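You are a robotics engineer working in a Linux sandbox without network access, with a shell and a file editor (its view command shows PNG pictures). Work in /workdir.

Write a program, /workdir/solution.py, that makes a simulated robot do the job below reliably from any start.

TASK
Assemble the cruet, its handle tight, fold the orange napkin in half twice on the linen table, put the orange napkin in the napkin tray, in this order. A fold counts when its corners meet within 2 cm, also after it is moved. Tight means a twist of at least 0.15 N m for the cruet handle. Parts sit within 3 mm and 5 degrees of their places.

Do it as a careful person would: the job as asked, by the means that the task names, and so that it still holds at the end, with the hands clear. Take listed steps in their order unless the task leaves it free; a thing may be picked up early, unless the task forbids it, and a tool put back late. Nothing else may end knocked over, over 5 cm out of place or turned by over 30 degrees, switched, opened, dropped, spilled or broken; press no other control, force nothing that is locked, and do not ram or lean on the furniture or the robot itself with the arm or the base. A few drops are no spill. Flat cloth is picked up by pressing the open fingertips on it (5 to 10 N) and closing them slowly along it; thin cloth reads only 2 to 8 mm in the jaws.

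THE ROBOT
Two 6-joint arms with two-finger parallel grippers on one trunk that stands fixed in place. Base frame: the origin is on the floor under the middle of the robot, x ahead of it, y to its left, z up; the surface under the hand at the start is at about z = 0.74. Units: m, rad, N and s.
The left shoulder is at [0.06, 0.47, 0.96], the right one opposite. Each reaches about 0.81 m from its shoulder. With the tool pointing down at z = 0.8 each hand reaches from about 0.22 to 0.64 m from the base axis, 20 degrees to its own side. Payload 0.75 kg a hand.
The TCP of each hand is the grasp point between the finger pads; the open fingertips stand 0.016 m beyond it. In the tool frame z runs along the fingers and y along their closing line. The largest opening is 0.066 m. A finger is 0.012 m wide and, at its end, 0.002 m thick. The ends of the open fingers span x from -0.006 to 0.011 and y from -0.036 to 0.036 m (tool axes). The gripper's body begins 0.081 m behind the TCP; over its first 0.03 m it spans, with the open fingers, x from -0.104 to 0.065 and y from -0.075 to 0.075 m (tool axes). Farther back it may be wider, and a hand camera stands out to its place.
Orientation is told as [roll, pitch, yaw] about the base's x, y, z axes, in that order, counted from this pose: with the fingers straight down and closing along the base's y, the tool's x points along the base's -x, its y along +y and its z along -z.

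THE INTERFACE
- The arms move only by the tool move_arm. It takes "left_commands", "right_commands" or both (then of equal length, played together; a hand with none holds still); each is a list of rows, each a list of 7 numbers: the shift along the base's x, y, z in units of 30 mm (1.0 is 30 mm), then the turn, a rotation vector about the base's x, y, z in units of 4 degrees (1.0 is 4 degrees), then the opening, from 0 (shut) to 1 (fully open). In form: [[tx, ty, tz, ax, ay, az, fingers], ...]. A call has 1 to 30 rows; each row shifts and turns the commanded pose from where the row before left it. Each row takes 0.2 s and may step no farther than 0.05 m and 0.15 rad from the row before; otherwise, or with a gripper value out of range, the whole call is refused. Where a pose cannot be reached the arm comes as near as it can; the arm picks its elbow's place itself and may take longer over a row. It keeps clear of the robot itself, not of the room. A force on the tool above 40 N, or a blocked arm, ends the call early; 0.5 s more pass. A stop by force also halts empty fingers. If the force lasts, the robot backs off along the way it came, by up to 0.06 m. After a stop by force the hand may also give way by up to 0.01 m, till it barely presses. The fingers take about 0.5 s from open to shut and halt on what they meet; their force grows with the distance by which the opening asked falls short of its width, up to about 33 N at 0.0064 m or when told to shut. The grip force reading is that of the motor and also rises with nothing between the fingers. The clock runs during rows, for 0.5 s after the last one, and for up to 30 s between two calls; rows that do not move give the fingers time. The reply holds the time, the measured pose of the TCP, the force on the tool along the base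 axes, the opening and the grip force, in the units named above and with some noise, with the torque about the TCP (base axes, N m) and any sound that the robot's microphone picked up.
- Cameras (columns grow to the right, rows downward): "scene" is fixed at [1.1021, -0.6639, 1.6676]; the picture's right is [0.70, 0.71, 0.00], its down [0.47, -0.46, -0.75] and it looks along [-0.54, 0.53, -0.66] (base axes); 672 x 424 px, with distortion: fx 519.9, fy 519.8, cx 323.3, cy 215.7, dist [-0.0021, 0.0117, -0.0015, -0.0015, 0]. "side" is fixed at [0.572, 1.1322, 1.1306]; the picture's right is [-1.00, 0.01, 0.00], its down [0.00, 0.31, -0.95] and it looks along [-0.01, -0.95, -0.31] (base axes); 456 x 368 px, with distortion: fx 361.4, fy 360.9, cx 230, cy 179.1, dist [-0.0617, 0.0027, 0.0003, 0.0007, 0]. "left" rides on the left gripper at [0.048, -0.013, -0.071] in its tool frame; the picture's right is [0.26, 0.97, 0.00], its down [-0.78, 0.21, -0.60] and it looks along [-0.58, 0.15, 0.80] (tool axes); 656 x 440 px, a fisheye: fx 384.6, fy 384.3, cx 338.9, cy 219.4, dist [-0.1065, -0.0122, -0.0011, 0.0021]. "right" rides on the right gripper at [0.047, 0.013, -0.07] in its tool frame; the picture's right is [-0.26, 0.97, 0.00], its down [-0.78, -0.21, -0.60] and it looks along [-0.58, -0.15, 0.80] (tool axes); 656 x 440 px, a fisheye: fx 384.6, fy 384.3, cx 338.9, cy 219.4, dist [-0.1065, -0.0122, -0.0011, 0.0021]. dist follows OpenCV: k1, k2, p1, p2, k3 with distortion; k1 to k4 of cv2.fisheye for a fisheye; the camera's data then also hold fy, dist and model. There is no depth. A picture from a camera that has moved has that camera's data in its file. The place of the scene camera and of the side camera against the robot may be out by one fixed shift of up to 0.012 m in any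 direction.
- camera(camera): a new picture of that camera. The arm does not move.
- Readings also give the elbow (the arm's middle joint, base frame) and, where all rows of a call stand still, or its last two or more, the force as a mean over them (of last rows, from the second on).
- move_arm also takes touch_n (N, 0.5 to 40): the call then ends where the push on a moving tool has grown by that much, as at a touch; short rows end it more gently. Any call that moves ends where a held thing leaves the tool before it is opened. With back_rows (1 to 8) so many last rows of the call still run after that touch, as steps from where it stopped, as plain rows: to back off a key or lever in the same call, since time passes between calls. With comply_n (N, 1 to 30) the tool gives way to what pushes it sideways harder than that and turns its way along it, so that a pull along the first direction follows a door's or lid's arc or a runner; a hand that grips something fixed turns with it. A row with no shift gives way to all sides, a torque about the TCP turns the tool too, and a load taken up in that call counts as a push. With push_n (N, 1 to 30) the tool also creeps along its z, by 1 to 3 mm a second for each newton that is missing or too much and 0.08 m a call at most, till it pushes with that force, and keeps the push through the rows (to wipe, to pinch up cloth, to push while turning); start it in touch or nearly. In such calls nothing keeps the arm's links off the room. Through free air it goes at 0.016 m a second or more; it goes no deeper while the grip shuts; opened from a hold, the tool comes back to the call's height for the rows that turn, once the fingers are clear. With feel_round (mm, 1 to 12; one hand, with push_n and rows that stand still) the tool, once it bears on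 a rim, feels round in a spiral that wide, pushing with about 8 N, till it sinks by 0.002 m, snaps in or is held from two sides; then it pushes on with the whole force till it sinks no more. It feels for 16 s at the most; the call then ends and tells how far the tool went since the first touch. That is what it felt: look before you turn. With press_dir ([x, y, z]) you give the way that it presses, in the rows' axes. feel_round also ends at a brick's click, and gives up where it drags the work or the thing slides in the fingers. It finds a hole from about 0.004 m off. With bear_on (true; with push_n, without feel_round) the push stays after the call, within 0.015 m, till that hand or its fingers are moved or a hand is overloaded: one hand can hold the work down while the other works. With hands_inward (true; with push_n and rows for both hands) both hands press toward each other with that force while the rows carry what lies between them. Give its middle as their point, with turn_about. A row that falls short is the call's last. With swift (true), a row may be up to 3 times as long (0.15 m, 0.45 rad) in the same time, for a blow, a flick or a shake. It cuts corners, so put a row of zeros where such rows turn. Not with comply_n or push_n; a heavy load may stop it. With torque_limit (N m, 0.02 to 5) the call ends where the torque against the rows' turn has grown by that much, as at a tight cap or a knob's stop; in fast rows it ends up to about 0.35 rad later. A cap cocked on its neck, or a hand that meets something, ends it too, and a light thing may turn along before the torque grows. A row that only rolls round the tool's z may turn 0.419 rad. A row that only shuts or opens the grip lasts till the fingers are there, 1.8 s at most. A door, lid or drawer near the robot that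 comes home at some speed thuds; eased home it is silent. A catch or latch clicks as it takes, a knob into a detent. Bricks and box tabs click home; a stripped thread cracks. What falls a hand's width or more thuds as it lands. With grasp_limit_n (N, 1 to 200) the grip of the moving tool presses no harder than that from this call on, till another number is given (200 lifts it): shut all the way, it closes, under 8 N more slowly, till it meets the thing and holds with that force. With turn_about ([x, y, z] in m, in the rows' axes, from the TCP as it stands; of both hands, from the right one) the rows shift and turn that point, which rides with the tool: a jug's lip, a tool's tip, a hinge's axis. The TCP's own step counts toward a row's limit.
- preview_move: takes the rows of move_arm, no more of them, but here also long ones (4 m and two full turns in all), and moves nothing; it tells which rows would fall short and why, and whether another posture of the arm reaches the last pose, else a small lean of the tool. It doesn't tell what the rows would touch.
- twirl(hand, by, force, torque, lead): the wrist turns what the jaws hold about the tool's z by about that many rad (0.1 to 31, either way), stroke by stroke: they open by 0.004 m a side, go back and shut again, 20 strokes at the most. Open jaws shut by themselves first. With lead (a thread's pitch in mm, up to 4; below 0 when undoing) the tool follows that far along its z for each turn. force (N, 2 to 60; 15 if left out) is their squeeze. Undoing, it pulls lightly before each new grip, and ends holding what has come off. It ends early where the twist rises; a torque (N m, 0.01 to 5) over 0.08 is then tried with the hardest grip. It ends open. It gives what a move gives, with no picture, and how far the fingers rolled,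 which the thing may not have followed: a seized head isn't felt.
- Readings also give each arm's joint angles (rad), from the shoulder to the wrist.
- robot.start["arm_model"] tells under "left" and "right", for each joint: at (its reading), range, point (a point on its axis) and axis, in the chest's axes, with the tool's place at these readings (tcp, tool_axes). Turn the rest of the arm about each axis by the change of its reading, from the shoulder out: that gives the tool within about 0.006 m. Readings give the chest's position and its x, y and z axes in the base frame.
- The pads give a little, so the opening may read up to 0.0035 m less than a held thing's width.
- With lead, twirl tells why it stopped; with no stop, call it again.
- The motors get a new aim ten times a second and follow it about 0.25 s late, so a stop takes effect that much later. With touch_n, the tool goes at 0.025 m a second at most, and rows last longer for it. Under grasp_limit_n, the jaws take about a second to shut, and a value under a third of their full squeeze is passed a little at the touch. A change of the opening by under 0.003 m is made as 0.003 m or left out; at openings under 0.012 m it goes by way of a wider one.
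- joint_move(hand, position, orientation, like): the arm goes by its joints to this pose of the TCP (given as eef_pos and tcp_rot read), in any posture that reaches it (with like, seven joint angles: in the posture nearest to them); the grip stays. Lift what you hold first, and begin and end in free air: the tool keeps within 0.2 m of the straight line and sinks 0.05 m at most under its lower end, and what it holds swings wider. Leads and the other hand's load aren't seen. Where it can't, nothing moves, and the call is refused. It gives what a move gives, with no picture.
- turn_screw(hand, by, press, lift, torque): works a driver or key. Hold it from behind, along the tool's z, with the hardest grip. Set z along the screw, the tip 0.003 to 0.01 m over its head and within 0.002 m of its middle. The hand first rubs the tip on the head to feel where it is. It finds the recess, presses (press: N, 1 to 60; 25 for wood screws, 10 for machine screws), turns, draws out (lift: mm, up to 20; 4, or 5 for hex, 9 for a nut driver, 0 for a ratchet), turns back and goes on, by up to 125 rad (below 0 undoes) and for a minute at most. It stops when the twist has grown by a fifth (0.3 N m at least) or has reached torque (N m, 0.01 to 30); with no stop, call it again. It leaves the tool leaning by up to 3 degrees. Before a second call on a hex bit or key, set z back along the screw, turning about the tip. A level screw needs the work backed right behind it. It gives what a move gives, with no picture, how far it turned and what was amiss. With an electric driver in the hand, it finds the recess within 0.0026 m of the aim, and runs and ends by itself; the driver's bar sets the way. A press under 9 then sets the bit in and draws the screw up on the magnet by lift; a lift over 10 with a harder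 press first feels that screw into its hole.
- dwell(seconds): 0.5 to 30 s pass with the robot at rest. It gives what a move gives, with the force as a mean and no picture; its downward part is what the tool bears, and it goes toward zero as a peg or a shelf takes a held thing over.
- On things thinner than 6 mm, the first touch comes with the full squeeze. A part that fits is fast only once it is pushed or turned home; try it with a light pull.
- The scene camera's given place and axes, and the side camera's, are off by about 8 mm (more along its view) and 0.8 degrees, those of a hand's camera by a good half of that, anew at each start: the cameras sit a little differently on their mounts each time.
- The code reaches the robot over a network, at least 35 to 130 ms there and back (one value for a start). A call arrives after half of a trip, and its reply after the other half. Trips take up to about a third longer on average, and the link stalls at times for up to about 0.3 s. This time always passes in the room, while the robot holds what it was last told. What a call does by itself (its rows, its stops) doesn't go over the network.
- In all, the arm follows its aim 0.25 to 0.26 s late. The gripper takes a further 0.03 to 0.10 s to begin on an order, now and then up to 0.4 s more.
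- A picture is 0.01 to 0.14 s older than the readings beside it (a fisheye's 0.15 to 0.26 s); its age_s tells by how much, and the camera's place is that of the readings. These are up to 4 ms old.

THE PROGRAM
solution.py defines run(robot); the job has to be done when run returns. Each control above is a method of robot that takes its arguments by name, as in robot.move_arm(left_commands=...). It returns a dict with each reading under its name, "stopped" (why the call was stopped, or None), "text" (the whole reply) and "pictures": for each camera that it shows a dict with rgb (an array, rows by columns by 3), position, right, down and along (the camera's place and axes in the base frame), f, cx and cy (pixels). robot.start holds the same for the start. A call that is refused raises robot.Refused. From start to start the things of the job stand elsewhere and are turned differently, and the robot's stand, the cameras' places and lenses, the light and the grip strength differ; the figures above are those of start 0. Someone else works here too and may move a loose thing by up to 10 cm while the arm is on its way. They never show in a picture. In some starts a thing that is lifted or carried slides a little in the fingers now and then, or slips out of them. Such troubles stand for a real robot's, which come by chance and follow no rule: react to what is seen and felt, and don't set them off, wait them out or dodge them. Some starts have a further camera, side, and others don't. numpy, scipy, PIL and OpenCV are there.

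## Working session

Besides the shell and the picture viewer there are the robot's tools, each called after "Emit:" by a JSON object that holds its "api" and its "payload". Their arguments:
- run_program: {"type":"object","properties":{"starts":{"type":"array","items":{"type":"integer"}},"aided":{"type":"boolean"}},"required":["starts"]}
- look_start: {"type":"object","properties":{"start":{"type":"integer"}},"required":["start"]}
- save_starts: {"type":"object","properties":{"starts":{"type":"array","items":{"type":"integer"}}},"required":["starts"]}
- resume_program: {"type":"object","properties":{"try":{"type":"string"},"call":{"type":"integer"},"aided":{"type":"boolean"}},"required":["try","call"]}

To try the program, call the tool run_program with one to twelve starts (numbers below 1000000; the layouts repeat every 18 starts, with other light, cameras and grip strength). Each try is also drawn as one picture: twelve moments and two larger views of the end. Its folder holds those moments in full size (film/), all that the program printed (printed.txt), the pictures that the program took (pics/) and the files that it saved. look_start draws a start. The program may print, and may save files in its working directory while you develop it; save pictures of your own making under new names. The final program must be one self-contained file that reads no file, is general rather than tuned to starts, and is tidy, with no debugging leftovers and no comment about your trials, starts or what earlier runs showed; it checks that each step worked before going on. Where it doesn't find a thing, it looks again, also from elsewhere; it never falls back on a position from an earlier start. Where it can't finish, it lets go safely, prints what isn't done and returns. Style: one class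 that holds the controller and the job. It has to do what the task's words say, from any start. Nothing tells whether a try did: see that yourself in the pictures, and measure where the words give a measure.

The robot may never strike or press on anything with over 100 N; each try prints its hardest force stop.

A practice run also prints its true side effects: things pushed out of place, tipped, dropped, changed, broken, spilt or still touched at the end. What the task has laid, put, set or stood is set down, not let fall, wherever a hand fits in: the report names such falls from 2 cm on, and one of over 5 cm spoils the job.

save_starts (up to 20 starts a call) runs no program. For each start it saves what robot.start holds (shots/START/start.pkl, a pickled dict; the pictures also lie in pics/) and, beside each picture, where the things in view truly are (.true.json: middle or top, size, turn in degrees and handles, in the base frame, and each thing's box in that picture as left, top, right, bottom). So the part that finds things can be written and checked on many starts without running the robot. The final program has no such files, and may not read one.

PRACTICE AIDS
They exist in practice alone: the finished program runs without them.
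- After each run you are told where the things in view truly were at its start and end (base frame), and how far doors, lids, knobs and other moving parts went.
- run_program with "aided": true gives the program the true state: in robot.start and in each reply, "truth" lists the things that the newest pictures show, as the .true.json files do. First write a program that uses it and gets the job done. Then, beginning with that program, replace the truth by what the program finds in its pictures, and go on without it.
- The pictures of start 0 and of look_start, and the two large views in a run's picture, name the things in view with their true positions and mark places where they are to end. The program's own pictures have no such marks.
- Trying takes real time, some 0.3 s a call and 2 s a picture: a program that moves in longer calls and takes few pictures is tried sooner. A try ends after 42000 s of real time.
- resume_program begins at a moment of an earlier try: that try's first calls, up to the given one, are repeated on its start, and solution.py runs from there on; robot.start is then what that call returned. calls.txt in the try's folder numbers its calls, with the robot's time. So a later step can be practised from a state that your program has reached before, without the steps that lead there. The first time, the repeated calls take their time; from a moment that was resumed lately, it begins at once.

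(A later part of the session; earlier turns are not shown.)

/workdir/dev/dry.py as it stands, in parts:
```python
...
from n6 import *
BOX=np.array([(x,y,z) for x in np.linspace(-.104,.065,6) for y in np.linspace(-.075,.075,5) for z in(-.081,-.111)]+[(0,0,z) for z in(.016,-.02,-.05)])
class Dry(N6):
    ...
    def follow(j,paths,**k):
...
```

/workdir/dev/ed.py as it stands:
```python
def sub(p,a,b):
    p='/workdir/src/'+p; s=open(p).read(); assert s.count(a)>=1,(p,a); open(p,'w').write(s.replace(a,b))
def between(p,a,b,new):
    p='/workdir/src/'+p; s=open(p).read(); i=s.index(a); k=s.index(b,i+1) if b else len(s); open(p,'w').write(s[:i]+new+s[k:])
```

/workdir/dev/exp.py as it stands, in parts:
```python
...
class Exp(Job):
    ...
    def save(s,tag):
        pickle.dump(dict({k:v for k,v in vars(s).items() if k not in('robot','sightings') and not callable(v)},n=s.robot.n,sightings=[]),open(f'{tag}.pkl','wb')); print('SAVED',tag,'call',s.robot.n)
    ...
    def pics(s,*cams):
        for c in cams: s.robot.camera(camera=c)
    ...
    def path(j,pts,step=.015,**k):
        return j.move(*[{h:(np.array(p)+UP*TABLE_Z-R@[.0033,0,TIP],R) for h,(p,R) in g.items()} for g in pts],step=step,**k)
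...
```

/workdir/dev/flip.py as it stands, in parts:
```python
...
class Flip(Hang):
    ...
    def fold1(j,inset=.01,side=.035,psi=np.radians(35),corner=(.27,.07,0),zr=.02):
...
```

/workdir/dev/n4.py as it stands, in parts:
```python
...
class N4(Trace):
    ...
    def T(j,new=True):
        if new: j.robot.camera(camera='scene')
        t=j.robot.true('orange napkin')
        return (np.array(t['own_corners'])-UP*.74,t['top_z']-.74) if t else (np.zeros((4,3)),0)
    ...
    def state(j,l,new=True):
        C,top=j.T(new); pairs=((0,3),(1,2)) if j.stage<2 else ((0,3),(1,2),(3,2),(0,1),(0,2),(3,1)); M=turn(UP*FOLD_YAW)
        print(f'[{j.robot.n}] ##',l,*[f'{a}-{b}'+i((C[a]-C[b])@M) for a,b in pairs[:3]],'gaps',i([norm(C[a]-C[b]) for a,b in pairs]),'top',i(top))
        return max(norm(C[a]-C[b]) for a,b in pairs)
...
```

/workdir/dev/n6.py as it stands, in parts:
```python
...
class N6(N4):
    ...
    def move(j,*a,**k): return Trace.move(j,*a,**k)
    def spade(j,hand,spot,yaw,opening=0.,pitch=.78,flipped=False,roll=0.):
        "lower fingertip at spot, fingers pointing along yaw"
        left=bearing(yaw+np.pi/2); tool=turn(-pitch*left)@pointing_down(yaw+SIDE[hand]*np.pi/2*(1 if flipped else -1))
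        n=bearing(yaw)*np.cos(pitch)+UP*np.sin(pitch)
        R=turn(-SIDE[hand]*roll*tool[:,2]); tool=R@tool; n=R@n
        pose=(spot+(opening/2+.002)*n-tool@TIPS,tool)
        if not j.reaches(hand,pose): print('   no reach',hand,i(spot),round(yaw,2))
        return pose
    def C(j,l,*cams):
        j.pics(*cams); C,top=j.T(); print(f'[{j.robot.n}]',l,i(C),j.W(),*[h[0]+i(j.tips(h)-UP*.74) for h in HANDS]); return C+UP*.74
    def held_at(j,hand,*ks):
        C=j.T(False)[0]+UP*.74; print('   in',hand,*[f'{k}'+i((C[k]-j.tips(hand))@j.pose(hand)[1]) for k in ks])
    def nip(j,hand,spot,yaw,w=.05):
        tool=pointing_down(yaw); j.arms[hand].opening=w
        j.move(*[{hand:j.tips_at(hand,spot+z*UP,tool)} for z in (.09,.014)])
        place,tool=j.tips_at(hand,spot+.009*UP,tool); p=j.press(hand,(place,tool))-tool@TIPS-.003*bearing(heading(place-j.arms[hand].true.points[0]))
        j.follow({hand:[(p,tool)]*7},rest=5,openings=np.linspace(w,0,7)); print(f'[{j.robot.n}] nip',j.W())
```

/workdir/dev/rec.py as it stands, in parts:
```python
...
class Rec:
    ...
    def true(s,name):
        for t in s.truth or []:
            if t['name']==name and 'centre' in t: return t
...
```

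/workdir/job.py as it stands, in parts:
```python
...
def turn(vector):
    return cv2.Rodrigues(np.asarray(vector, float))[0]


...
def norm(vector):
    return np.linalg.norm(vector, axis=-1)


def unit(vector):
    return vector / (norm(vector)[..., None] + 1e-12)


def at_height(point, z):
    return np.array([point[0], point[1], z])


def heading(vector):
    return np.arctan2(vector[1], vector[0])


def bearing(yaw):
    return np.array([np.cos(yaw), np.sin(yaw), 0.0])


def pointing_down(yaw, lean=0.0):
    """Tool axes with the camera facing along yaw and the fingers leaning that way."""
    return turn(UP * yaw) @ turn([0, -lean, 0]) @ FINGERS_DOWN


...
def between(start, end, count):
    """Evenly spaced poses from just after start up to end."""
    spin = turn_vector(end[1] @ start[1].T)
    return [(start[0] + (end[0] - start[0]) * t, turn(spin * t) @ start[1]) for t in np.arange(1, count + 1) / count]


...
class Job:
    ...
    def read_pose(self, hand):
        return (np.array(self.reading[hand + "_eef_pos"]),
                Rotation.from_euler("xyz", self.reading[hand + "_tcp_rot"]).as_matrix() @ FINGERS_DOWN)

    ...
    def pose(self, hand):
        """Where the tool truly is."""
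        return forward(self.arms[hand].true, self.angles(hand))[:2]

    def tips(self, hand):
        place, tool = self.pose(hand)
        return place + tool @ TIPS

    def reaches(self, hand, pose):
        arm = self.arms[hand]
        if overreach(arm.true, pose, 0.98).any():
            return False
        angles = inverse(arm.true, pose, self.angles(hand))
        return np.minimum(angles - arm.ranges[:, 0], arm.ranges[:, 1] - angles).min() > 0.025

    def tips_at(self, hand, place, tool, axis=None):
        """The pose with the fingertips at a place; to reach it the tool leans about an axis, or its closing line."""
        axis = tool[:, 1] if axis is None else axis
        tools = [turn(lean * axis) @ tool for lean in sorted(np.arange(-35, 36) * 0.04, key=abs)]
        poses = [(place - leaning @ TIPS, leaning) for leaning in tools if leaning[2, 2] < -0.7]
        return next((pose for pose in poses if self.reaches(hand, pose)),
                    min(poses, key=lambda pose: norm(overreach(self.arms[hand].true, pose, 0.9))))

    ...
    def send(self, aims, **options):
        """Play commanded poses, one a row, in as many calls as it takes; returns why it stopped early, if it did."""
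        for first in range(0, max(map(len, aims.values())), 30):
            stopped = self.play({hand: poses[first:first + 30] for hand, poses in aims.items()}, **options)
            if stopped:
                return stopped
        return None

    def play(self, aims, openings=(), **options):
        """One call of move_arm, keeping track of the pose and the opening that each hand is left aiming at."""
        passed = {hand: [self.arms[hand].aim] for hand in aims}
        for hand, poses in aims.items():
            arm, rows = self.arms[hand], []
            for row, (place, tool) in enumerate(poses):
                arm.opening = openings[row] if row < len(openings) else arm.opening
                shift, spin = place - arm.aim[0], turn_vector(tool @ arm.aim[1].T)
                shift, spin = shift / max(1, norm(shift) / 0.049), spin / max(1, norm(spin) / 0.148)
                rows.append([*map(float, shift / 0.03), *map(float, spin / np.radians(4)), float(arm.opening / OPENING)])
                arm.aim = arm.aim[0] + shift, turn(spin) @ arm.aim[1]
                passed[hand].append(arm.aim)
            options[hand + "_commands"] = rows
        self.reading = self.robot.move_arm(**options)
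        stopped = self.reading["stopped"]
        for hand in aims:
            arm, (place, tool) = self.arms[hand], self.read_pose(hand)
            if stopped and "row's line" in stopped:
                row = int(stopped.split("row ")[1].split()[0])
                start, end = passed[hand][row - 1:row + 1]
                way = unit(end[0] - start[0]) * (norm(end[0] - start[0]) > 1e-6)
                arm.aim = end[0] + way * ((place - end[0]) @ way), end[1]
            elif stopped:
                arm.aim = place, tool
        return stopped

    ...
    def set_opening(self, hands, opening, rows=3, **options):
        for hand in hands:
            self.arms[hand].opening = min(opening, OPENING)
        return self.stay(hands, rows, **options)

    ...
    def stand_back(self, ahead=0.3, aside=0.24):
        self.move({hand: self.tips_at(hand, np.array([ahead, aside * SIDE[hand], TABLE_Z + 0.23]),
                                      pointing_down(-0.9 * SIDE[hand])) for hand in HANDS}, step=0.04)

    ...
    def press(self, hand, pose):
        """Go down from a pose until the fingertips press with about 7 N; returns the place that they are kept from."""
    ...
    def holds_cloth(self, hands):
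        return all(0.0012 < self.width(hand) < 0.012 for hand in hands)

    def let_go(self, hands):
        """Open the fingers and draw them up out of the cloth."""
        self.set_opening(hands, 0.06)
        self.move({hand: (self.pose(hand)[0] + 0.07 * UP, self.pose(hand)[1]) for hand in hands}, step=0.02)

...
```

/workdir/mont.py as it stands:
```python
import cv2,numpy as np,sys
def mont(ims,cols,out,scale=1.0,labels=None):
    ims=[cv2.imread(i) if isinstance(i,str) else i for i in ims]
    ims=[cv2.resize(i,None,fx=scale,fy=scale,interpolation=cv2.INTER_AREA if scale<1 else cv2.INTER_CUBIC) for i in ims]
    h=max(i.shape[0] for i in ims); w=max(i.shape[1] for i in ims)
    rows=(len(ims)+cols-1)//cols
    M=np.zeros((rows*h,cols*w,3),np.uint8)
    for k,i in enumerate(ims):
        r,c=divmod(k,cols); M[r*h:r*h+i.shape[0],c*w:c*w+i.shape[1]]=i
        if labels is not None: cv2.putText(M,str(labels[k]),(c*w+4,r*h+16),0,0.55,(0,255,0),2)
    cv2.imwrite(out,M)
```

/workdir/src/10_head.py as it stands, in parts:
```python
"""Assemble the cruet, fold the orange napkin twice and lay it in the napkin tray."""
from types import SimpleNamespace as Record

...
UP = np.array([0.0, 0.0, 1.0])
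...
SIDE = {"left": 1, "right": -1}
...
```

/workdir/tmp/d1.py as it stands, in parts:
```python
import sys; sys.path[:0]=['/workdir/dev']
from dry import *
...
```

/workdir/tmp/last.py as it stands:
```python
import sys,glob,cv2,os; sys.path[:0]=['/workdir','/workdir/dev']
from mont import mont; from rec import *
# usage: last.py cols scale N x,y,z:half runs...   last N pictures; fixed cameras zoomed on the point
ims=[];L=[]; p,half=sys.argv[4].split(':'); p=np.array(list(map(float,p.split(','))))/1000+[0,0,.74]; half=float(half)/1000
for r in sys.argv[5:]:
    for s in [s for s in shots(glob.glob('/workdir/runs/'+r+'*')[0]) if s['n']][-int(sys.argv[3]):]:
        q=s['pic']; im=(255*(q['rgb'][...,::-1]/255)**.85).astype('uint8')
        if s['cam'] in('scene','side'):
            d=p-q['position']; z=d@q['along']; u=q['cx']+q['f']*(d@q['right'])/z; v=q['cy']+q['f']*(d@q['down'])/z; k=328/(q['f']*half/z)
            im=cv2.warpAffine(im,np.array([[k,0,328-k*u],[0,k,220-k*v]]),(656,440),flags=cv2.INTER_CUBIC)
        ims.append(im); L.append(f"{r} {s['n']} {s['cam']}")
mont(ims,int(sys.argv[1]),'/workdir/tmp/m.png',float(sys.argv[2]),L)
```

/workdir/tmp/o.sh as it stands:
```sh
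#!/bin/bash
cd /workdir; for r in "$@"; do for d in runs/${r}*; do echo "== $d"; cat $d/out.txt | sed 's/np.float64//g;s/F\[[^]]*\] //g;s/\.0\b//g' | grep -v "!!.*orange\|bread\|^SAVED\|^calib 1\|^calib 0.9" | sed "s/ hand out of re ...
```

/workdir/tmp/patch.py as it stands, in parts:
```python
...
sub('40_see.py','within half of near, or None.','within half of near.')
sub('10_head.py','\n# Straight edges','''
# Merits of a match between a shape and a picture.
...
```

View /workdir/runs/083_start0/film.png

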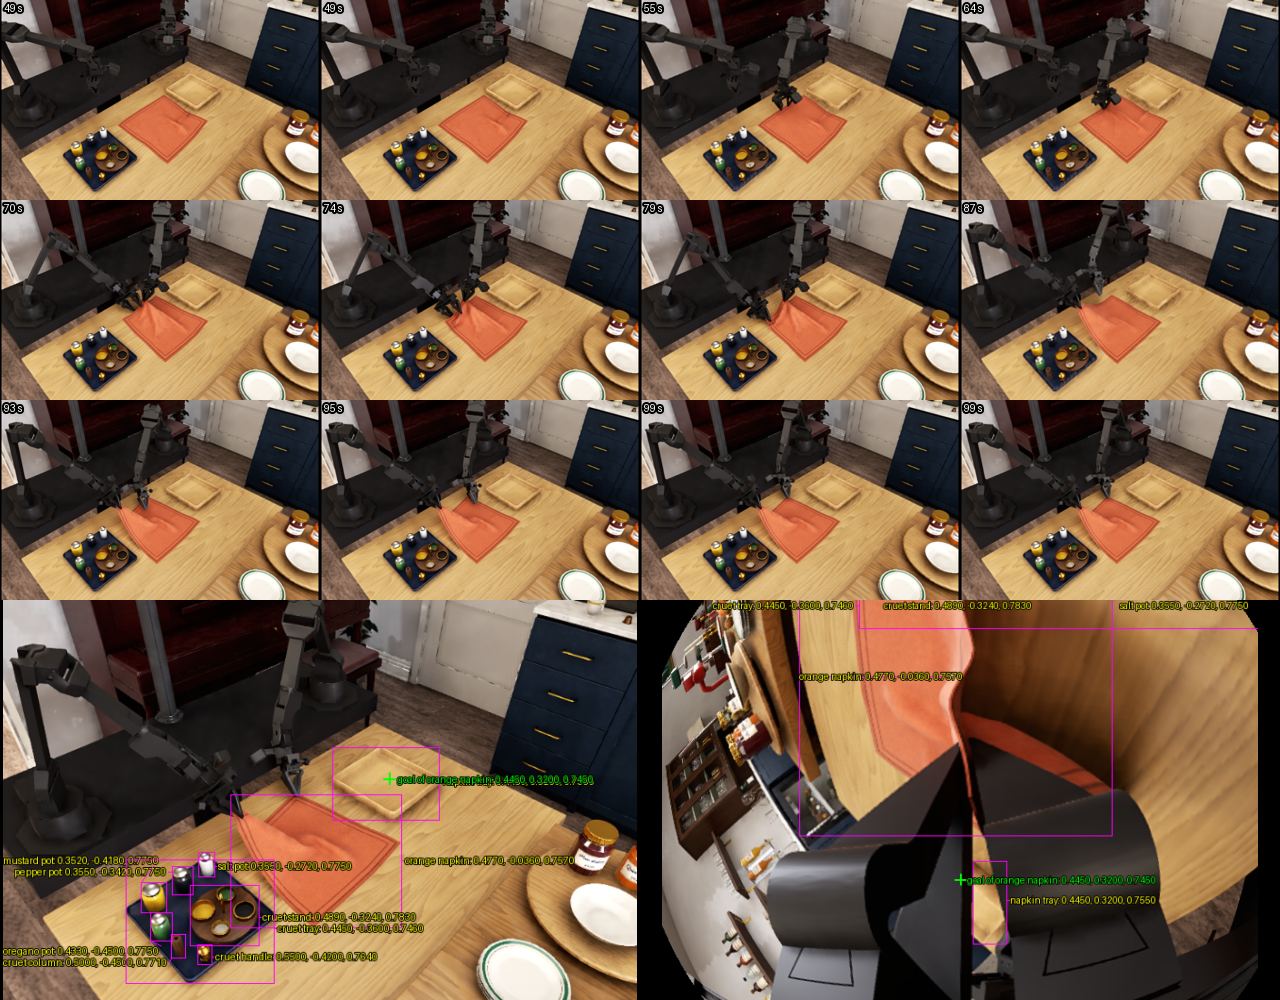

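```bash
cd /workdir && python3 - <<'E'
import sys; sys.path[:0]=['/workdir/dev']
from ed import *
between('30_control.py','        stopped = self.reading["stopped"]','        return stopped\n\n    def follow','''        stopped = self.reading["stopped"] or "".join(self.reading["text"].partition("out of reach")[1:]).split("\\n")[0]
        for hand in aims if stopped else ():
            arm, (place, tool) = self.arms[hand], self.read_pose(hand)
            if "row's line" in stopped or not self.reading["stopped"]:
                row = int(re.search(r"rows? (\\d+)", stopped)[1])
                start, end = passed[hand][row - 1:row + 1]
                way = unit(end[0] - start[0]) * (norm(end[0] - start[0]) > 1e-6)
                arm.aim = end[0] + way * ((place - end[0]) @ way), end[1]
            else:
                arm.aim = place, tool
''')
sub('10_head.py','from types import','import re\nfrom types import')
sub('../dev/dry.py',"for x in np.linspace(-.104,.065,6) for y in np.linspace(-.075,.075,5) for z in(-.081,-.111)]","for x in (-.104,-.07,-.035,0,.035,.065) for y in np.linspace(-.075,.075,7) for z in(-.081,-.111) if abs(x)<.04 or abs(y)<.03]")
E
./build.sh; sed -n '/def play/,/def follow/p' job.py | tail -16
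cat > solution.py <<'E'
import sys; sys.path[:0]=['/workdir/dev']
from n6 import *
def run(robot):
    j=N6(robot,'080*/ahead'); C=j.C('start')
    yaw=heading(C[0]-C[1])-np.pi/2; way,left=bearing(yaw),bearing(yaw+np.pi/2); mid=(C[0]+C[1])/2
    j.nip('left',mid+.012*way,yaw,.044); tool=j.pose('left')[1]
    if not j.holds_cloth(['left']): return
    j.move({'left':j.tips_at('left',mid+.02*way+.05*UP,turn(-.4*way)@tool,way)},step=.015)
    W=.055; D=.25
    j.arms['right'].opening=W; at=lambda h,a,s,z,w=W:{h:j.spade(h,at_height(mid+a*way+s*left,.74+z),yaw-SIDE[h]*D,w)}
    j.move(at('right',-.02,-.1,.06),at('right',-.02,-.035,.02),at('right',-.02,-.03,.004))
    j.move(at('right',.018,-.025,.004),at('right',.012,-.06,.004),step=.01); C=j.C('half','right')
    s=(C[1]-mid)@left+.018; a=(C[1]-mid)@way+.02
    j.move(at('right',a,s,.004),step=.01); j.C('end','right')
    ws=np.linspace(W,0,6); j.follow({'right':[at('right',a,s,.004,w)['right'] for w in ws]},rest=5,openings=ws); j.T(); j.held_at('right',1); j.save('one')
    if not j.holds_cloth(['right']): return
    t=j.tips('right'); W=.066
    j.let_go(['left']); j.arms['left'].opening=W; top=at_height(t+[.03,-.02,0],.86)
    j.move({'right':j.spade('right',top,.3,pitch=0),'left':j.spade('left',np.array([.33,.08,.82]),0,W,roll=.6)}); C=j.C('tent','left')
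    yaw=heading(C[0]-C[1])-np.pi/2; way,left=bearing(yaw),bearing(yaw+np.pi/2); o=C[1]
    at=lambda a,s,z,w=W,roll=0:{'left':j.spade('left',at_height(o+a*way+s*left,.74+z),yaw-.25,w,roll=roll)}
    j.move(at(-.03,.08,.03,roll=.6),at(-.03,.055,.008,roll=.6)); j.C('before','left')
    j.move(at(.02,.055,.008,roll=.6),step=.01); j.C('in','left')
    s=(C[0]-o)@left
    j.move(at(.02,.12,.004,roll=.2),at(.02,s-.08,.004),step=.01); C=j.C('most','left')
    s=(C[0]-o)@left-.018; a=(C[0]-o)@way+.02
    j.move(at(a,s,.004),step=.01); j.C('end','left')
    ws=np.linspace(W,0,7)
    j.follow({'left':[at(a,s,.004,w)['left'] for w in ws]},rest=5,openings=ws); j.C('shut','left'); j.held_at('right',1); j.held_at('left',0); j.save('two')
E
```

```text
                passed[hand].append(arm.aim)
            options[hand + "_commands"] = rows
        self.reading = self.robot.move_arm(**options)
        stopped = self.reading["stopped"] or "".join(self.reading["text"].partition("out of reach")[1:]).split("\n")[0]
        for hand in aims if stopped else ():
            arm, (place, tool) = self.arms[hand], self.read_pose(hand)
            if "row's line" in stopped or not self.reading["stopped"]:
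                row = int(re.search(r"rows? (\d+)", stopped)[1])
                start, end = passed[hand][row - 1:row + 1]
                way = unit(end[0] - start[0]) * (norm(end[0] - start[0]) > 1e-6)
                arm.aim = end[0] + way * ((place - end[0]) @ way), end[1]
            else:
                arm.aim = place, tool
        return stopped

    def follow(self, paths, rest=1, **options):
```

Emit:
{"api": "resume_program", "payload": {"try": "080_start0", "call": 42, "aided": true}}

```text
start 0: the program ran to its end; ended at 100 s after 37 calls; force stops 0; side effects: dinner napkin is still touched; picture: runs/085_start0/film.png
truly, at the start (base frame, m): salt pot middle [0.355, -0.272, 0.775], turned -90.0 degrees; pepper pot middle [0.355, -0.342, 0.775], turned -90.0 degrees; oregano pot middle [0.433, -0.45, 0.775], turned -90.0 degrees; mustard pot middle [0.352, -0.418, 0.775], turned -90.0 degrees; cruet column middle [0.5, -0.45, 0.771], turned -90.0 degrees; cruet handle middle [0.55, -0.42, 0.764], turned -90.0 degrees; orange napkin middle [0.452, 0.001, 0.741], its own corners [[0.273, 0.178, 0.741], [0.278, -0.178, 0.741], [0.629, -0.172, 0.741], [0.625, 0.174, 0.741]], 98% lying open; linen table top [0.545, -0.02, 0.74], turned -90.0 degrees; napkin tray top [0.445, 0.32, 0.745], turned -90.0 degrees; cruet tray middle [0.445, -0.36, 0.746], turned -90.0 degrees; cruet stand middle [0.489, -0.324, 0.783], turned -90.0 degrees; napkin tray middle [0.445, 0.32, 0.755], turned -90.0 degrees
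truly, at the end (base frame, m): salt pot middle [0.355, -0.272, 0.775], turned -90.0 degrees; pepper pot middle [0.355, -0.342, 0.775], turned -90.0 degrees; oregano pot middle [0.433, -0.45, 0.775], turned -90.0 degrees; mustard pot middle [0.352, -0.418, 0.775], turned -90.0 degrees; cruet column middle [0.5, -0.45, 0.771], turned -90.0 degrees; cruet handle middle [0.55, -0.42, 0.764], turned -90.0 degrees; orange napkin middle [0.495, -0.011, 0.758], its own corners [[0.31, 0.146, 0.767], [0.397, -0.156, 0.892], [0.673, -0.18, 0.741], [0.649, 0.175, 0.741]], 86% lying open; linen table top [0.545, -0.02, 0.74], turned -90.0 degrees; napkin tray top [0.445, 0.32, 0.745], turned -90.0 degrees; napkin tray middle [0.445, 0.32, 0.755], turned -90.0 degrees; cruet stand middle [0.489, -0.324, 0.783], turned -90.0 degrees; cruet tray middle [0.445, -0.36, 0.746], turned -90.0 degrees
```

```bash
cd /workdir && tmp/o.sh 085; grep SAVED runs/085*/out.txt; python3 tmp/last.py 4 .5 16 360,-20,20:260 085
```

```text
== runs/085_start0
[43] start [[338,180,1],[340,-178,1],[688,-167,1],[655,187,1]] w[150,154] l[298,241,230] r[299,-242,224]
[49] nip w[18,154]
[54] half [[313,143,1],[331,-136,1],[684,-168,1],[658,187,1]] w[18,554] l[362,1,53] r[371,-52,26]
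[57] end [[313,143,1],[339,-145,20],[684,-168,1],[658,187,1]] w[18,554] l[362,1,53] r[371,-111,25]
   in right 1[19,1,-29]
[64] tent [[305,144,1],[393,-154,152],[676,-177,1],[658,178,1]] w[658,14] l[350,101,100] r[386,-136,121]
[67] before [[297,119,1],[394,-153,152],[675,-178,1],[649,176,1]] w[658,14] l[368,-88,30] r[386,-136,121]
[70] in [[301,94,1],[397,-156,152],[673,-180,1],[648,176,1]] w[658,14] l[401,-86,30] r[390,-139,121]
[73] most [[303,144,1],[396,-156,152],[673,-180,1],[648,175,1]] w[658,14] l[371,74,31] r[390,-139,121]
[76] end [[315,149,28],[397,-156,152],[673,-180,1],[649,175,1]] w[658,14] l[352,133,30] r[390,-139,121]
[79] shut [[310,146,27],[397,-156,152],[673,-180,1],[649,175,1]] w[14,14] l[328,134,6] r[390,-139,121]
   in right 1[18,-2,-31]
   in left 0[13,2,-28]
SAVED one call 59
SAVED two call 79
```

View /workdir/tmp/m.png

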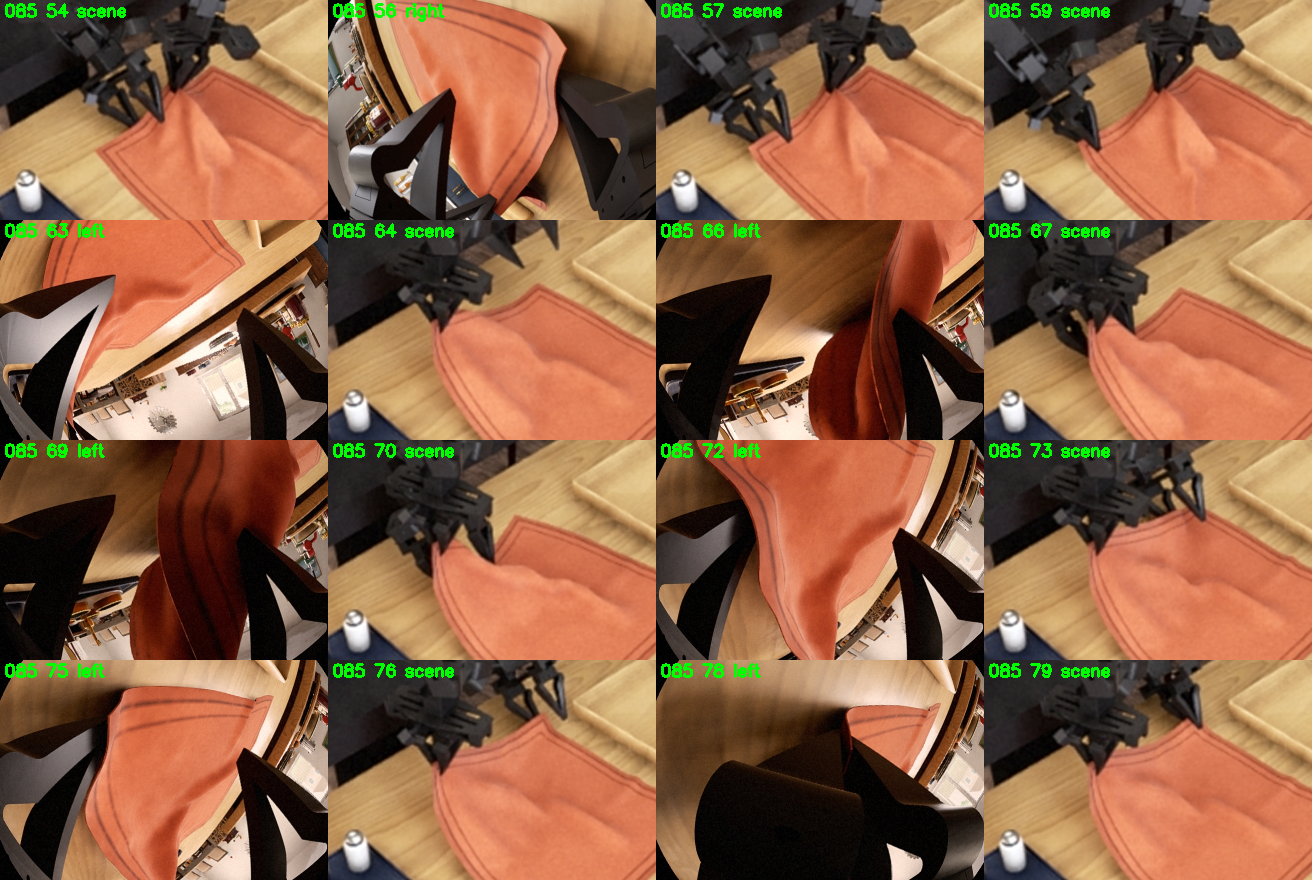

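```bash
cd /workdir
cp solution.py tmp/s085.py
cat > solution.py <<'E'
import sys; sys.path[:0]=['/workdir/dev']
from n6 import *
def run(robot):
    j=N6(robot,'085*/two'); D=.25
    E={h:np.array([.34,-.02+.176*SIDE[h],.74]) for h in HANDS}; yaw=0
    def at(a,z,p,w=0,back=0):
        way,left=bearing(yaw),bearing(yaw+np.pi/2)
        return {h:j.spade(h,at_height(E[h]+a*way-.0225*SIDE[h]*left-back*bearing(yaw-SIDE[h]*D),.74+z),yaw-SIDE[h]*D,w,pitch=p) for h in HANDS}
    j.move(at(.06,.13,.2),at(0,.35,0),step=.02,rest=10); j.C('hang')
    j.move(*[at(a,z,.2) for a,z in LAYING[1:]],step=.012); C=j.C('over','left')
    E={'left':C[3],'right':C[2]}; yaw=heading(C[3]-C[2])-np.pi/2
    j.move(at(.08,.09,.5),at(.05,.05,.7),step=.012); C=j.C('low','left','right')
    E={'left':C[3],'right':C[2]}; yaw=heading(C[3]-C[2])-np.pi/2
    j.move(at(.024,.006,.78),step=.01); j.C('down'); j.held_at('right',1); j.held_at('left',0)
    ws=np.linspace(0,.02,3); j.follow({h:[at(.024,.006,.78,w)[h] for w in ws] for h in HANDS},rest=3,openings=ws)
    j.move(at(.024,.006,.78,.02,.04),at(.024,.08,.5,.02,.04),step=.008); j.C('off','left'); j.stage=1; j.state('fold1'); j.stand_back(); j.pics('scene','left','right'); j.save('fold1')
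E
```

```text
(no output)
```

Emit:
{"api": "resume_program", "payload": {"try": "085_start0", "call": 79, "aided": true}}

```text
start 0: the program ran to its end; ended at 129 s after 20 calls; force stops 0; side effects: none; picture: runs/086_start0/film.png
truly, at the start (base frame, m): salt pot middle [0.355, -0.272, 0.775], turned -90.0 degrees; pepper pot middle [0.355, -0.342, 0.775], turned -90.0 degrees; oregano pot middle [0.433, -0.45, 0.775], turned -90.0 degrees; mustard pot middle [0.352, -0.418, 0.775], turned -90.0 degrees; cruet column middle [0.5, -0.45, 0.771], turned -90.0 degrees; cruet handle middle [0.55, -0.42, 0.764], turned -90.0 degrees; orange napkin middle [0.452, 0.001, 0.741], its own corners [[0.273, 0.178, 0.741], [0.278, -0.178, 0.741], [0.629, -0.172, 0.741], [0.625, 0.174, 0.741]], 98% lying open; linen table top [0.545, -0.02, 0.74], turned -90.0 degrees; napkin tray top [0.445, 0.32, 0.745], turned -90.0 degrees; cruet tray middle [0.445, -0.36, 0.746], turned -90.0 degrees; cruet stand middle [0.489, -0.324, 0.783], turned -90.0 degrees; napkin tray middle [0.445, 0.32, 0.755], turned -90.0 degrees
truly, at the end (base frame, m): salt pot middle [0.355, -0.272, 0.775], turned -90.0 degrees; pepper pot middle [0.355, -0.342, 0.775], turned -90.0 degrees; oregano pot middle [0.433, -0.45, 0.775], turned -90.0 degrees; mustard pot middle [0.352, -0.418, 0.775], turned -90.0 degrees; cruet column middle [0.5, -0.45, 0.771], turned -90.0 degrees; cruet handle middle [0.55, -0.42, 0.764], turned -90.0 degrees; orange napkin middle [0.435, -0.028, 0.741], its own corners [[0.351, 0.145, 0.741], [0.348, -0.203, 0.741], [0.344, -0.2, 0.741], [0.357, 0.152, 0.741]], 51% lying open; linen table top [0.545, -0.02, 0.74], turned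 -90.0 degrees; napkin tray top [0.445, 0.32, 0.745], turned -90.0 degrees; napkin tray middle [0.445, 0.32, 0.755], turned -90.0 degrees; cruet tray middle [0.445, -0.36, 0.746], turned -90.0 degrees; cruet stand middle [0.489, -0.324, 0.783], turned -90.0 degrees
```

```bash
cd /workdir && tmp/o.sh 086; grep SAVED runs/086*/out.txt; python3 tmp/last.py 4 .5 12 400,-20,40:300 086
```

```text
== runs/086_start0
[81] hang [[348,144,381],[347,-195,377],[347,-202,20],[341,151,24]] w[14,14] l[339,133,352] r[342,-173,349]
[84] over [[466,145,158],[464,-196,157],[345,-199,1],[357,151,1]] w[14,14] l[466,133,130] r[466,-174,130]
[88] low [[394,144,73],[384,-203,72],[345,-199,1],[357,151,1]] w[14,14] l[407,128,51] r[397,-179,53]
[90] down [[369,143,29],[357,-202,25],[345,-199,1],[357,152,1]] w[14,14] l[382,126,10] r[373,-177,8]
   in right 1[21,2,-27]
   in left 0[13,1,-26]
[94] off [[351,145,1],[348,-203,1],[344,-200,1],[357,152,1]] w[203,197] l[351,138,87] r[339,-183,86]
[95] ## fold1 0-3[-9,0,0] 1-2[0,-5,0] gaps [9,5] top 16
SAVED fold1 call 99
```

View /workdir/tmp/m.png

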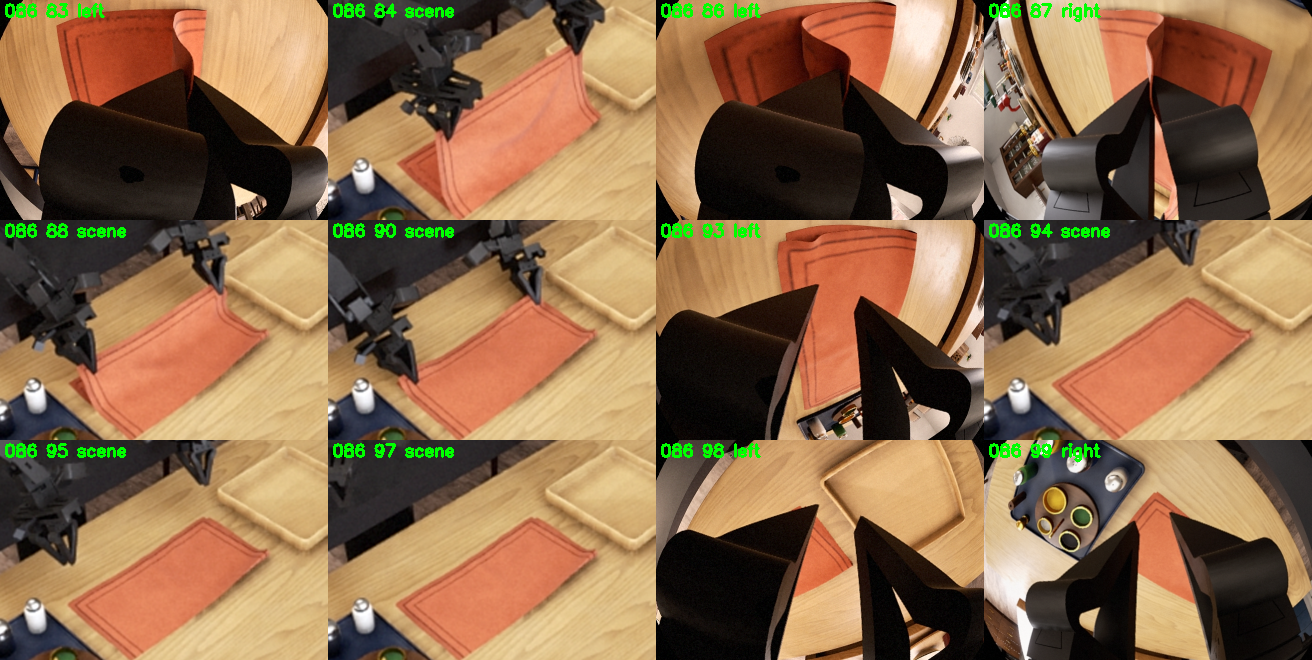

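```bash
cd /workdir
cp solution.py tmp/s086.py
cat >> dev/n6.py <<'E'
    def slide(j,spots,c0,c1,angle):
        j.set_opening(HANDS,.015,rows=1); paths={}
        def at(h,p): return j.tips_at(h,p,pointing_down(heading(p-j.arms[h].true.points[0])))
        j.move(*[{h:at(h,spots[h]+z*UP) for h in HANDS} for z in(.1,.025)])
        for h in HANDS:
            s=j.press(h,at(h,spots[h]+.01*UP))
            paths[h]=[at(h,at_height(c0+(c1-c0)*t+turn(UP*angle*t)@(s-c0),s[2])) for t in np.linspace(0,1,29)]
        j.follow(paths); j.sh('slid')
        j.move({h:at(h,j.tips(h)+.08*UP) for h in HANDS})
E
cat > solution.py <<'E'
import sys; sys.path[:0]=['/workdir/dev']
from n6 import *
def run(robot):
    j=N6(robot,'086*/fold1'); C=j.C('start'); yaw=heading(C[3]-C[2])-np.pi/2; way,left=bearing(yaw),bearing(yaw+np.pi/2); c=C.mean(0)+.088*way
    j.slide({'left':c+.12*left-.04*way,'right':c-.1*left+.03*way},c,np.array([.52,-.03,c[2]]),np.pi/2-.2-yaw)
    j.stand_back(); j.C('spun','left','right'); j.state('spun'); j.save('spun')
E
```

```text
(no output)
```

Emit:
{"api": "resume_program", "payload": {"try": "086_start0", "call": 99, "aided": true}}

```text
start 0: the program ran to its end; ended at 161 s after 20 calls; force stops 0; side effects: none; picture: runs/087_start0/film.png
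truly, at the start (base frame, m): salt pot middle [0.355, -0.272, 0.775], turned -90.0 degrees; pepper pot middle [0.355, -0.342, 0.775], turned -90.0 degrees; oregano pot middle [0.433, -0.45, 0.775], turned -90.0 degrees; mustard pot middle [0.352, -0.418, 0.775], turned -90.0 degrees; cruet column middle [0.5, -0.45, 0.771], turned -90.0 degrees; cruet handle middle [0.55, -0.42, 0.764], turned -90.0 degrees; orange napkin middle [0.452, 0.001, 0.741], its own corners [[0.273, 0.178, 0.741], [0.278, -0.178, 0.741], [0.629, -0.172, 0.741], [0.625, 0.174, 0.741]], 98% lying open; linen table top [0.545, -0.02, 0.74], turned -90.0 degrees; napkin tray top [0.445, 0.32, 0.745], turned -90.0 degrees; cruet tray middle [0.445, -0.36, 0.746], turned -90.0 degrees; cruet stand middle [0.489, -0.324, 0.783], turned -90.0 degrees; napkin tray middle [0.445, 0.32, 0.755], turned -90.0 degrees
truly, at the end (base frame, m): salt pot middle [0.355, -0.272, 0.775], turned -90.0 degrees; pepper pot middle [0.355, -0.342, 0.775], turned -90.0 degrees; oregano pot middle [0.433, -0.45, 0.775], turned -90.0 degrees; mustard pot middle [0.352, -0.418, 0.775], turned -90.0 degrees; cruet column middle [0.5, -0.45, 0.771], turned -90.0 degrees; cruet handle middle [0.55, -0.42, 0.764], turned -90.0 degrees; orange napkin middle [0.484, -0.068, 0.744], its own corners [[0.313, -0.008, 0.741], [0.56, -0.233, 0.742], [0.554, -0.239, 0.741], [0.317, 0.014, 0.741]], 45% lying open; linen table top [0.545, -0.02, 0.74], turned -90.0 degrees; napkin tray top [0.445, 0.32, 0.745], turned -90.0 degrees; napkin tray middle [0.445, 0.32, 0.755], turned -90.0 degrees; cruet tray middle [0.445, -0.36, 0.746], turned -90.0 degrees; cruet stand middle [0.489, -0.324, 0.783], turned -90.0 degrees
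```

```bash
cd /workdir && tmp/o.sh 087; grep "SAVED\|slid" runs/087*/out.txt; python3 tmp/last.py 2 .7 4 500,-20,20:300 087
```

```text
== runs/087_start0
[100] start [[351,145,1],[348,-203,1],[344,-200,1],[357,152,1]] w[203,197] l[301,240,231] r[299,-240,230]
  ** [113] stopped in row 29 (left hand): the arm was blocked (arm near the other arm); the commanded pose is now the mea right OOR: row 29 (row 29: t
[113] slid t 155.7 stopped in row 29 (left hand): the arm was blocked (arm near the other arm); the commanded pose is now the measured one L [ 0.389 -
[118] spun [[313,-8,1],[560,-233,2],[554,-239,1],[317,14,1]] w[154,147] l[305,235,239] r[306,-239,245]
[119] ## spun 0-3[-19,-12,0] 1-2[8,-1,1] gaps [22,9] top 41
[113] slid t 155.7 stopped in row 29 (left hand): the arm was blocked (arm near the other arm); the commanded pose is now the measured one L [ 0.389 -0.036  0.76 ] F[-10.1, 15.8, 3.2] w0.0154 g0.0 R [ 0.615 -0.035  0.764] F[-17.7, -13.4, 4.9] w0.0147 g0.1 right hand out of reach, approached as far as the arm can: row 29 (row 29: the arm would meet the other arm; short by 0.01 m and 0.0 rad) stops so far: 1
SAVED spun call 119
```

View /workdir/tmp/m.png

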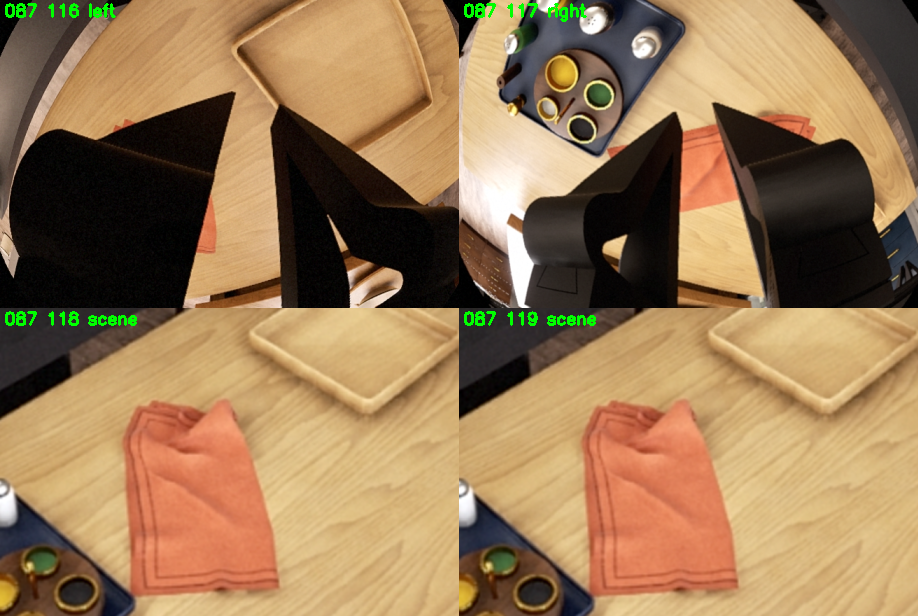

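```bash
cd /workdir
cat >> dev/n6.py <<'E'
    def hold(j,hand,spot,yaw,pitch=0.):
        "shut fingertips at spot; leans radially as reach demands"
        tool=turn(-pitch*bearing(yaw+np.pi/2))@pointing_down(yaw-SIDE[hand]*np.pi/2); axis=bearing(heading(spot-j.arms[hand].true.points[0])-np.pi/2)
        for lean in np.arange(0,1.1,.03):
            R=turn(lean*axis)@tool
            if j.reaches(hand,(spot-R@TIPS,R)): break
        return spot-R@TIPS,R
E
cat > solution.py <<'E'
import sys; sys.path[:0]=['/workdir/dev']
from n6 import *
def run(robot):
    j=N6(robot,'085*/two'); yaw=1.05
    E={'left':np.array([.305,-.02,.74])}; E['right']=E['left']-.352*bearing(yaw+np.pi/2)
    def at(a,z,p=0):
        way,left=bearing(yaw),bearing(yaw+np.pi/2)
        return {h:j.hold(h,at_height(E[h]+a*way-.0225*SIDE[h]*left,.74+z),yaw,p) for h in HANDS}
    up=lambda x,z:{h:j.hold(h,np.array([x,-.01+.153*SIDE[h],.74+z]),0) for h in HANDS}
    j.move(up(.4,.13),up(.44,.35),at(0,.35),step=.02,rest=10); j.C('hang')
    j.move(*[at(a,z,.2) for a,z in LAYING[1:]],step=.012); C=j.C('over')
    E={'left':C[3],'right':C[2]}; yaw=heading(C[3]-C[2])-np.pi/2
    j.move(at(.08,.09,.15),at(.055,.05,.15),step=.012); C=j.C('low','left','right'); j.E=E={'left':C[3],'right':C[2]}; j.save('low')
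    yaw=heading(C[3]-C[2])-np.pi/2
    j.move(at(.034,.016,.15),step=.01); j.C('down'); j.held_at('right',1); j.held_at('left',0); print(*[j.pose(h)[1][:,2] for h in HANDS])
    ws=np.linspace(0,.04,4); j.follow({h:[at(.034-w/2,.016,.15)[h] for w in ws] for h in HANDS},rest=3,openings=ws); j.C('open','left','right')
    j.move(at(-.005,.016,.1),at(-.005,.08),step=.008); j.C('off'); j.stage=1; j.stand_back(); j.state('fold1'); j.save('fold1')
E
```

```text
(no output)
```

Emit:
{"api": "resume_program", "payload": {"try": "085_start0", "call": 79, "aided": true}}

```text
start 0: the program ran to its end; ended at 131 s after 19 calls; force stops 0; side effects: none; picture: runs/088_start0/film.png
truly, at the start (base frame, m): salt pot middle [0.355, -0.272, 0.775], turned -90.0 degrees; pepper pot middle [0.355, -0.342, 0.775], turned -90.0 degrees; oregano pot middle [0.433, -0.45, 0.775], turned -90.0 degrees; mustard pot middle [0.352, -0.418, 0.775], turned -90.0 degrees; cruet column middle [0.5, -0.45, 0.771], turned -90.0 degrees; cruet handle middle [0.55, -0.42, 0.764], turned -90.0 degrees; orange napkin middle [0.452, 0.001, 0.741], its own corners [[0.273, 0.178, 0.741], [0.278, -0.178, 0.741], [0.629, -0.172, 0.741], [0.625, 0.174, 0.741]], 98% lying open; linen table top [0.545, -0.02, 0.74], turned -90.0 degrees; napkin tray top [0.445, 0.32, 0.745], turned -90.0 degrees; cruet tray middle [0.445, -0.36, 0.746], turned -90.0 degrees; cruet stand middle [0.489, -0.324, 0.783], turned -90.0 degrees; napkin tray middle [0.445, 0.32, 0.755], turned -90.0 degrees
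truly, at the end (base frame, m): salt pot middle [0.355, -0.272, 0.775], turned -90.0 degrees; pepper pot middle [0.355, -0.342, 0.775], turned -90.0 degrees; oregano pot middle [0.433, -0.45, 0.775], turned -90.0 degrees; mustard pot middle [0.352, -0.418, 0.775], turned -90.0 degrees; cruet column middle [0.5, -0.45, 0.771], turned -90.0 degrees; cruet handle middle [0.55, -0.42, 0.764], turned -90.0 degrees; orange napkin middle [0.505, -0.05, 0.744], its own corners [[0.332, -0.001, 0.742], [0.622, -0.2, 0.741], [0.619, -0.199, 0.741], [0.317, -0.016, 0.741]], 40% lying open; linen table top [0.545, -0.02, 0.74], turned -90.0 degrees; napkin tray top [0.445, 0.32, 0.745], turned -90.0 degrees; napkin tray middle [0.445, 0.32, 0.755], turned -90.0 degrees; cruet tray middle [0.445, -0.36, 0.746], turned -90.0 degrees; cruet stand middle [0.489, -0.324, 0.783], turned -90.0 degrees
```

```bash
cd /workdir && tmp/o.sh 088; grep "SAVED" runs/088*/out.txt; python3 tmp/last.py 4 .5 11 480,-20,40:300 088
```

```text
== runs/088_start0
[82] hang [[315,-20,377],[598,-205,381],[623,-206,28],[323,-21,26]] w[14,14] l[323,-33,351] r[594,-182,354]
[84] over [[380,76,160],[656,-102,153],[619,-199,1],[316,-16,1]] w[14,14] l[386,76,130] r[651,-75,128]
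[88] low [[357,20,80],[643,-159,77],[619,-199,1],[317,-16,1]] w[14,14] l[362,19,50] r[629,-140,50]
[90] down [[347,3,46],[627,-180,37],[619,-199,1],[317,-16,1]] w[14,14] l[353,2,16] r[613,-160,9]
   in right 1[24,5,-28]
   in left 0[6,2,-30]
[ 0.078  0.122 -0.989] [ 0.134  0.155 -0.979]
[94] open [[332,-1,2],[622,-200,1],[619,-199,1],[317,-16,1]] w[403,400] l[341,-15,16] r[609,-174,16]
[96] off [[332,-1,2],[622,-200,1],[619,-199,1],[317,-16,1]] w[403,400] l[332,-29,81] r[600,-191,83]
[98] ## fold1 0-3[21,-1,1] 1-2[1,-3,0] gaps [21,3] top 20
SAVED low call 88
SAVED fold1 call 98
```

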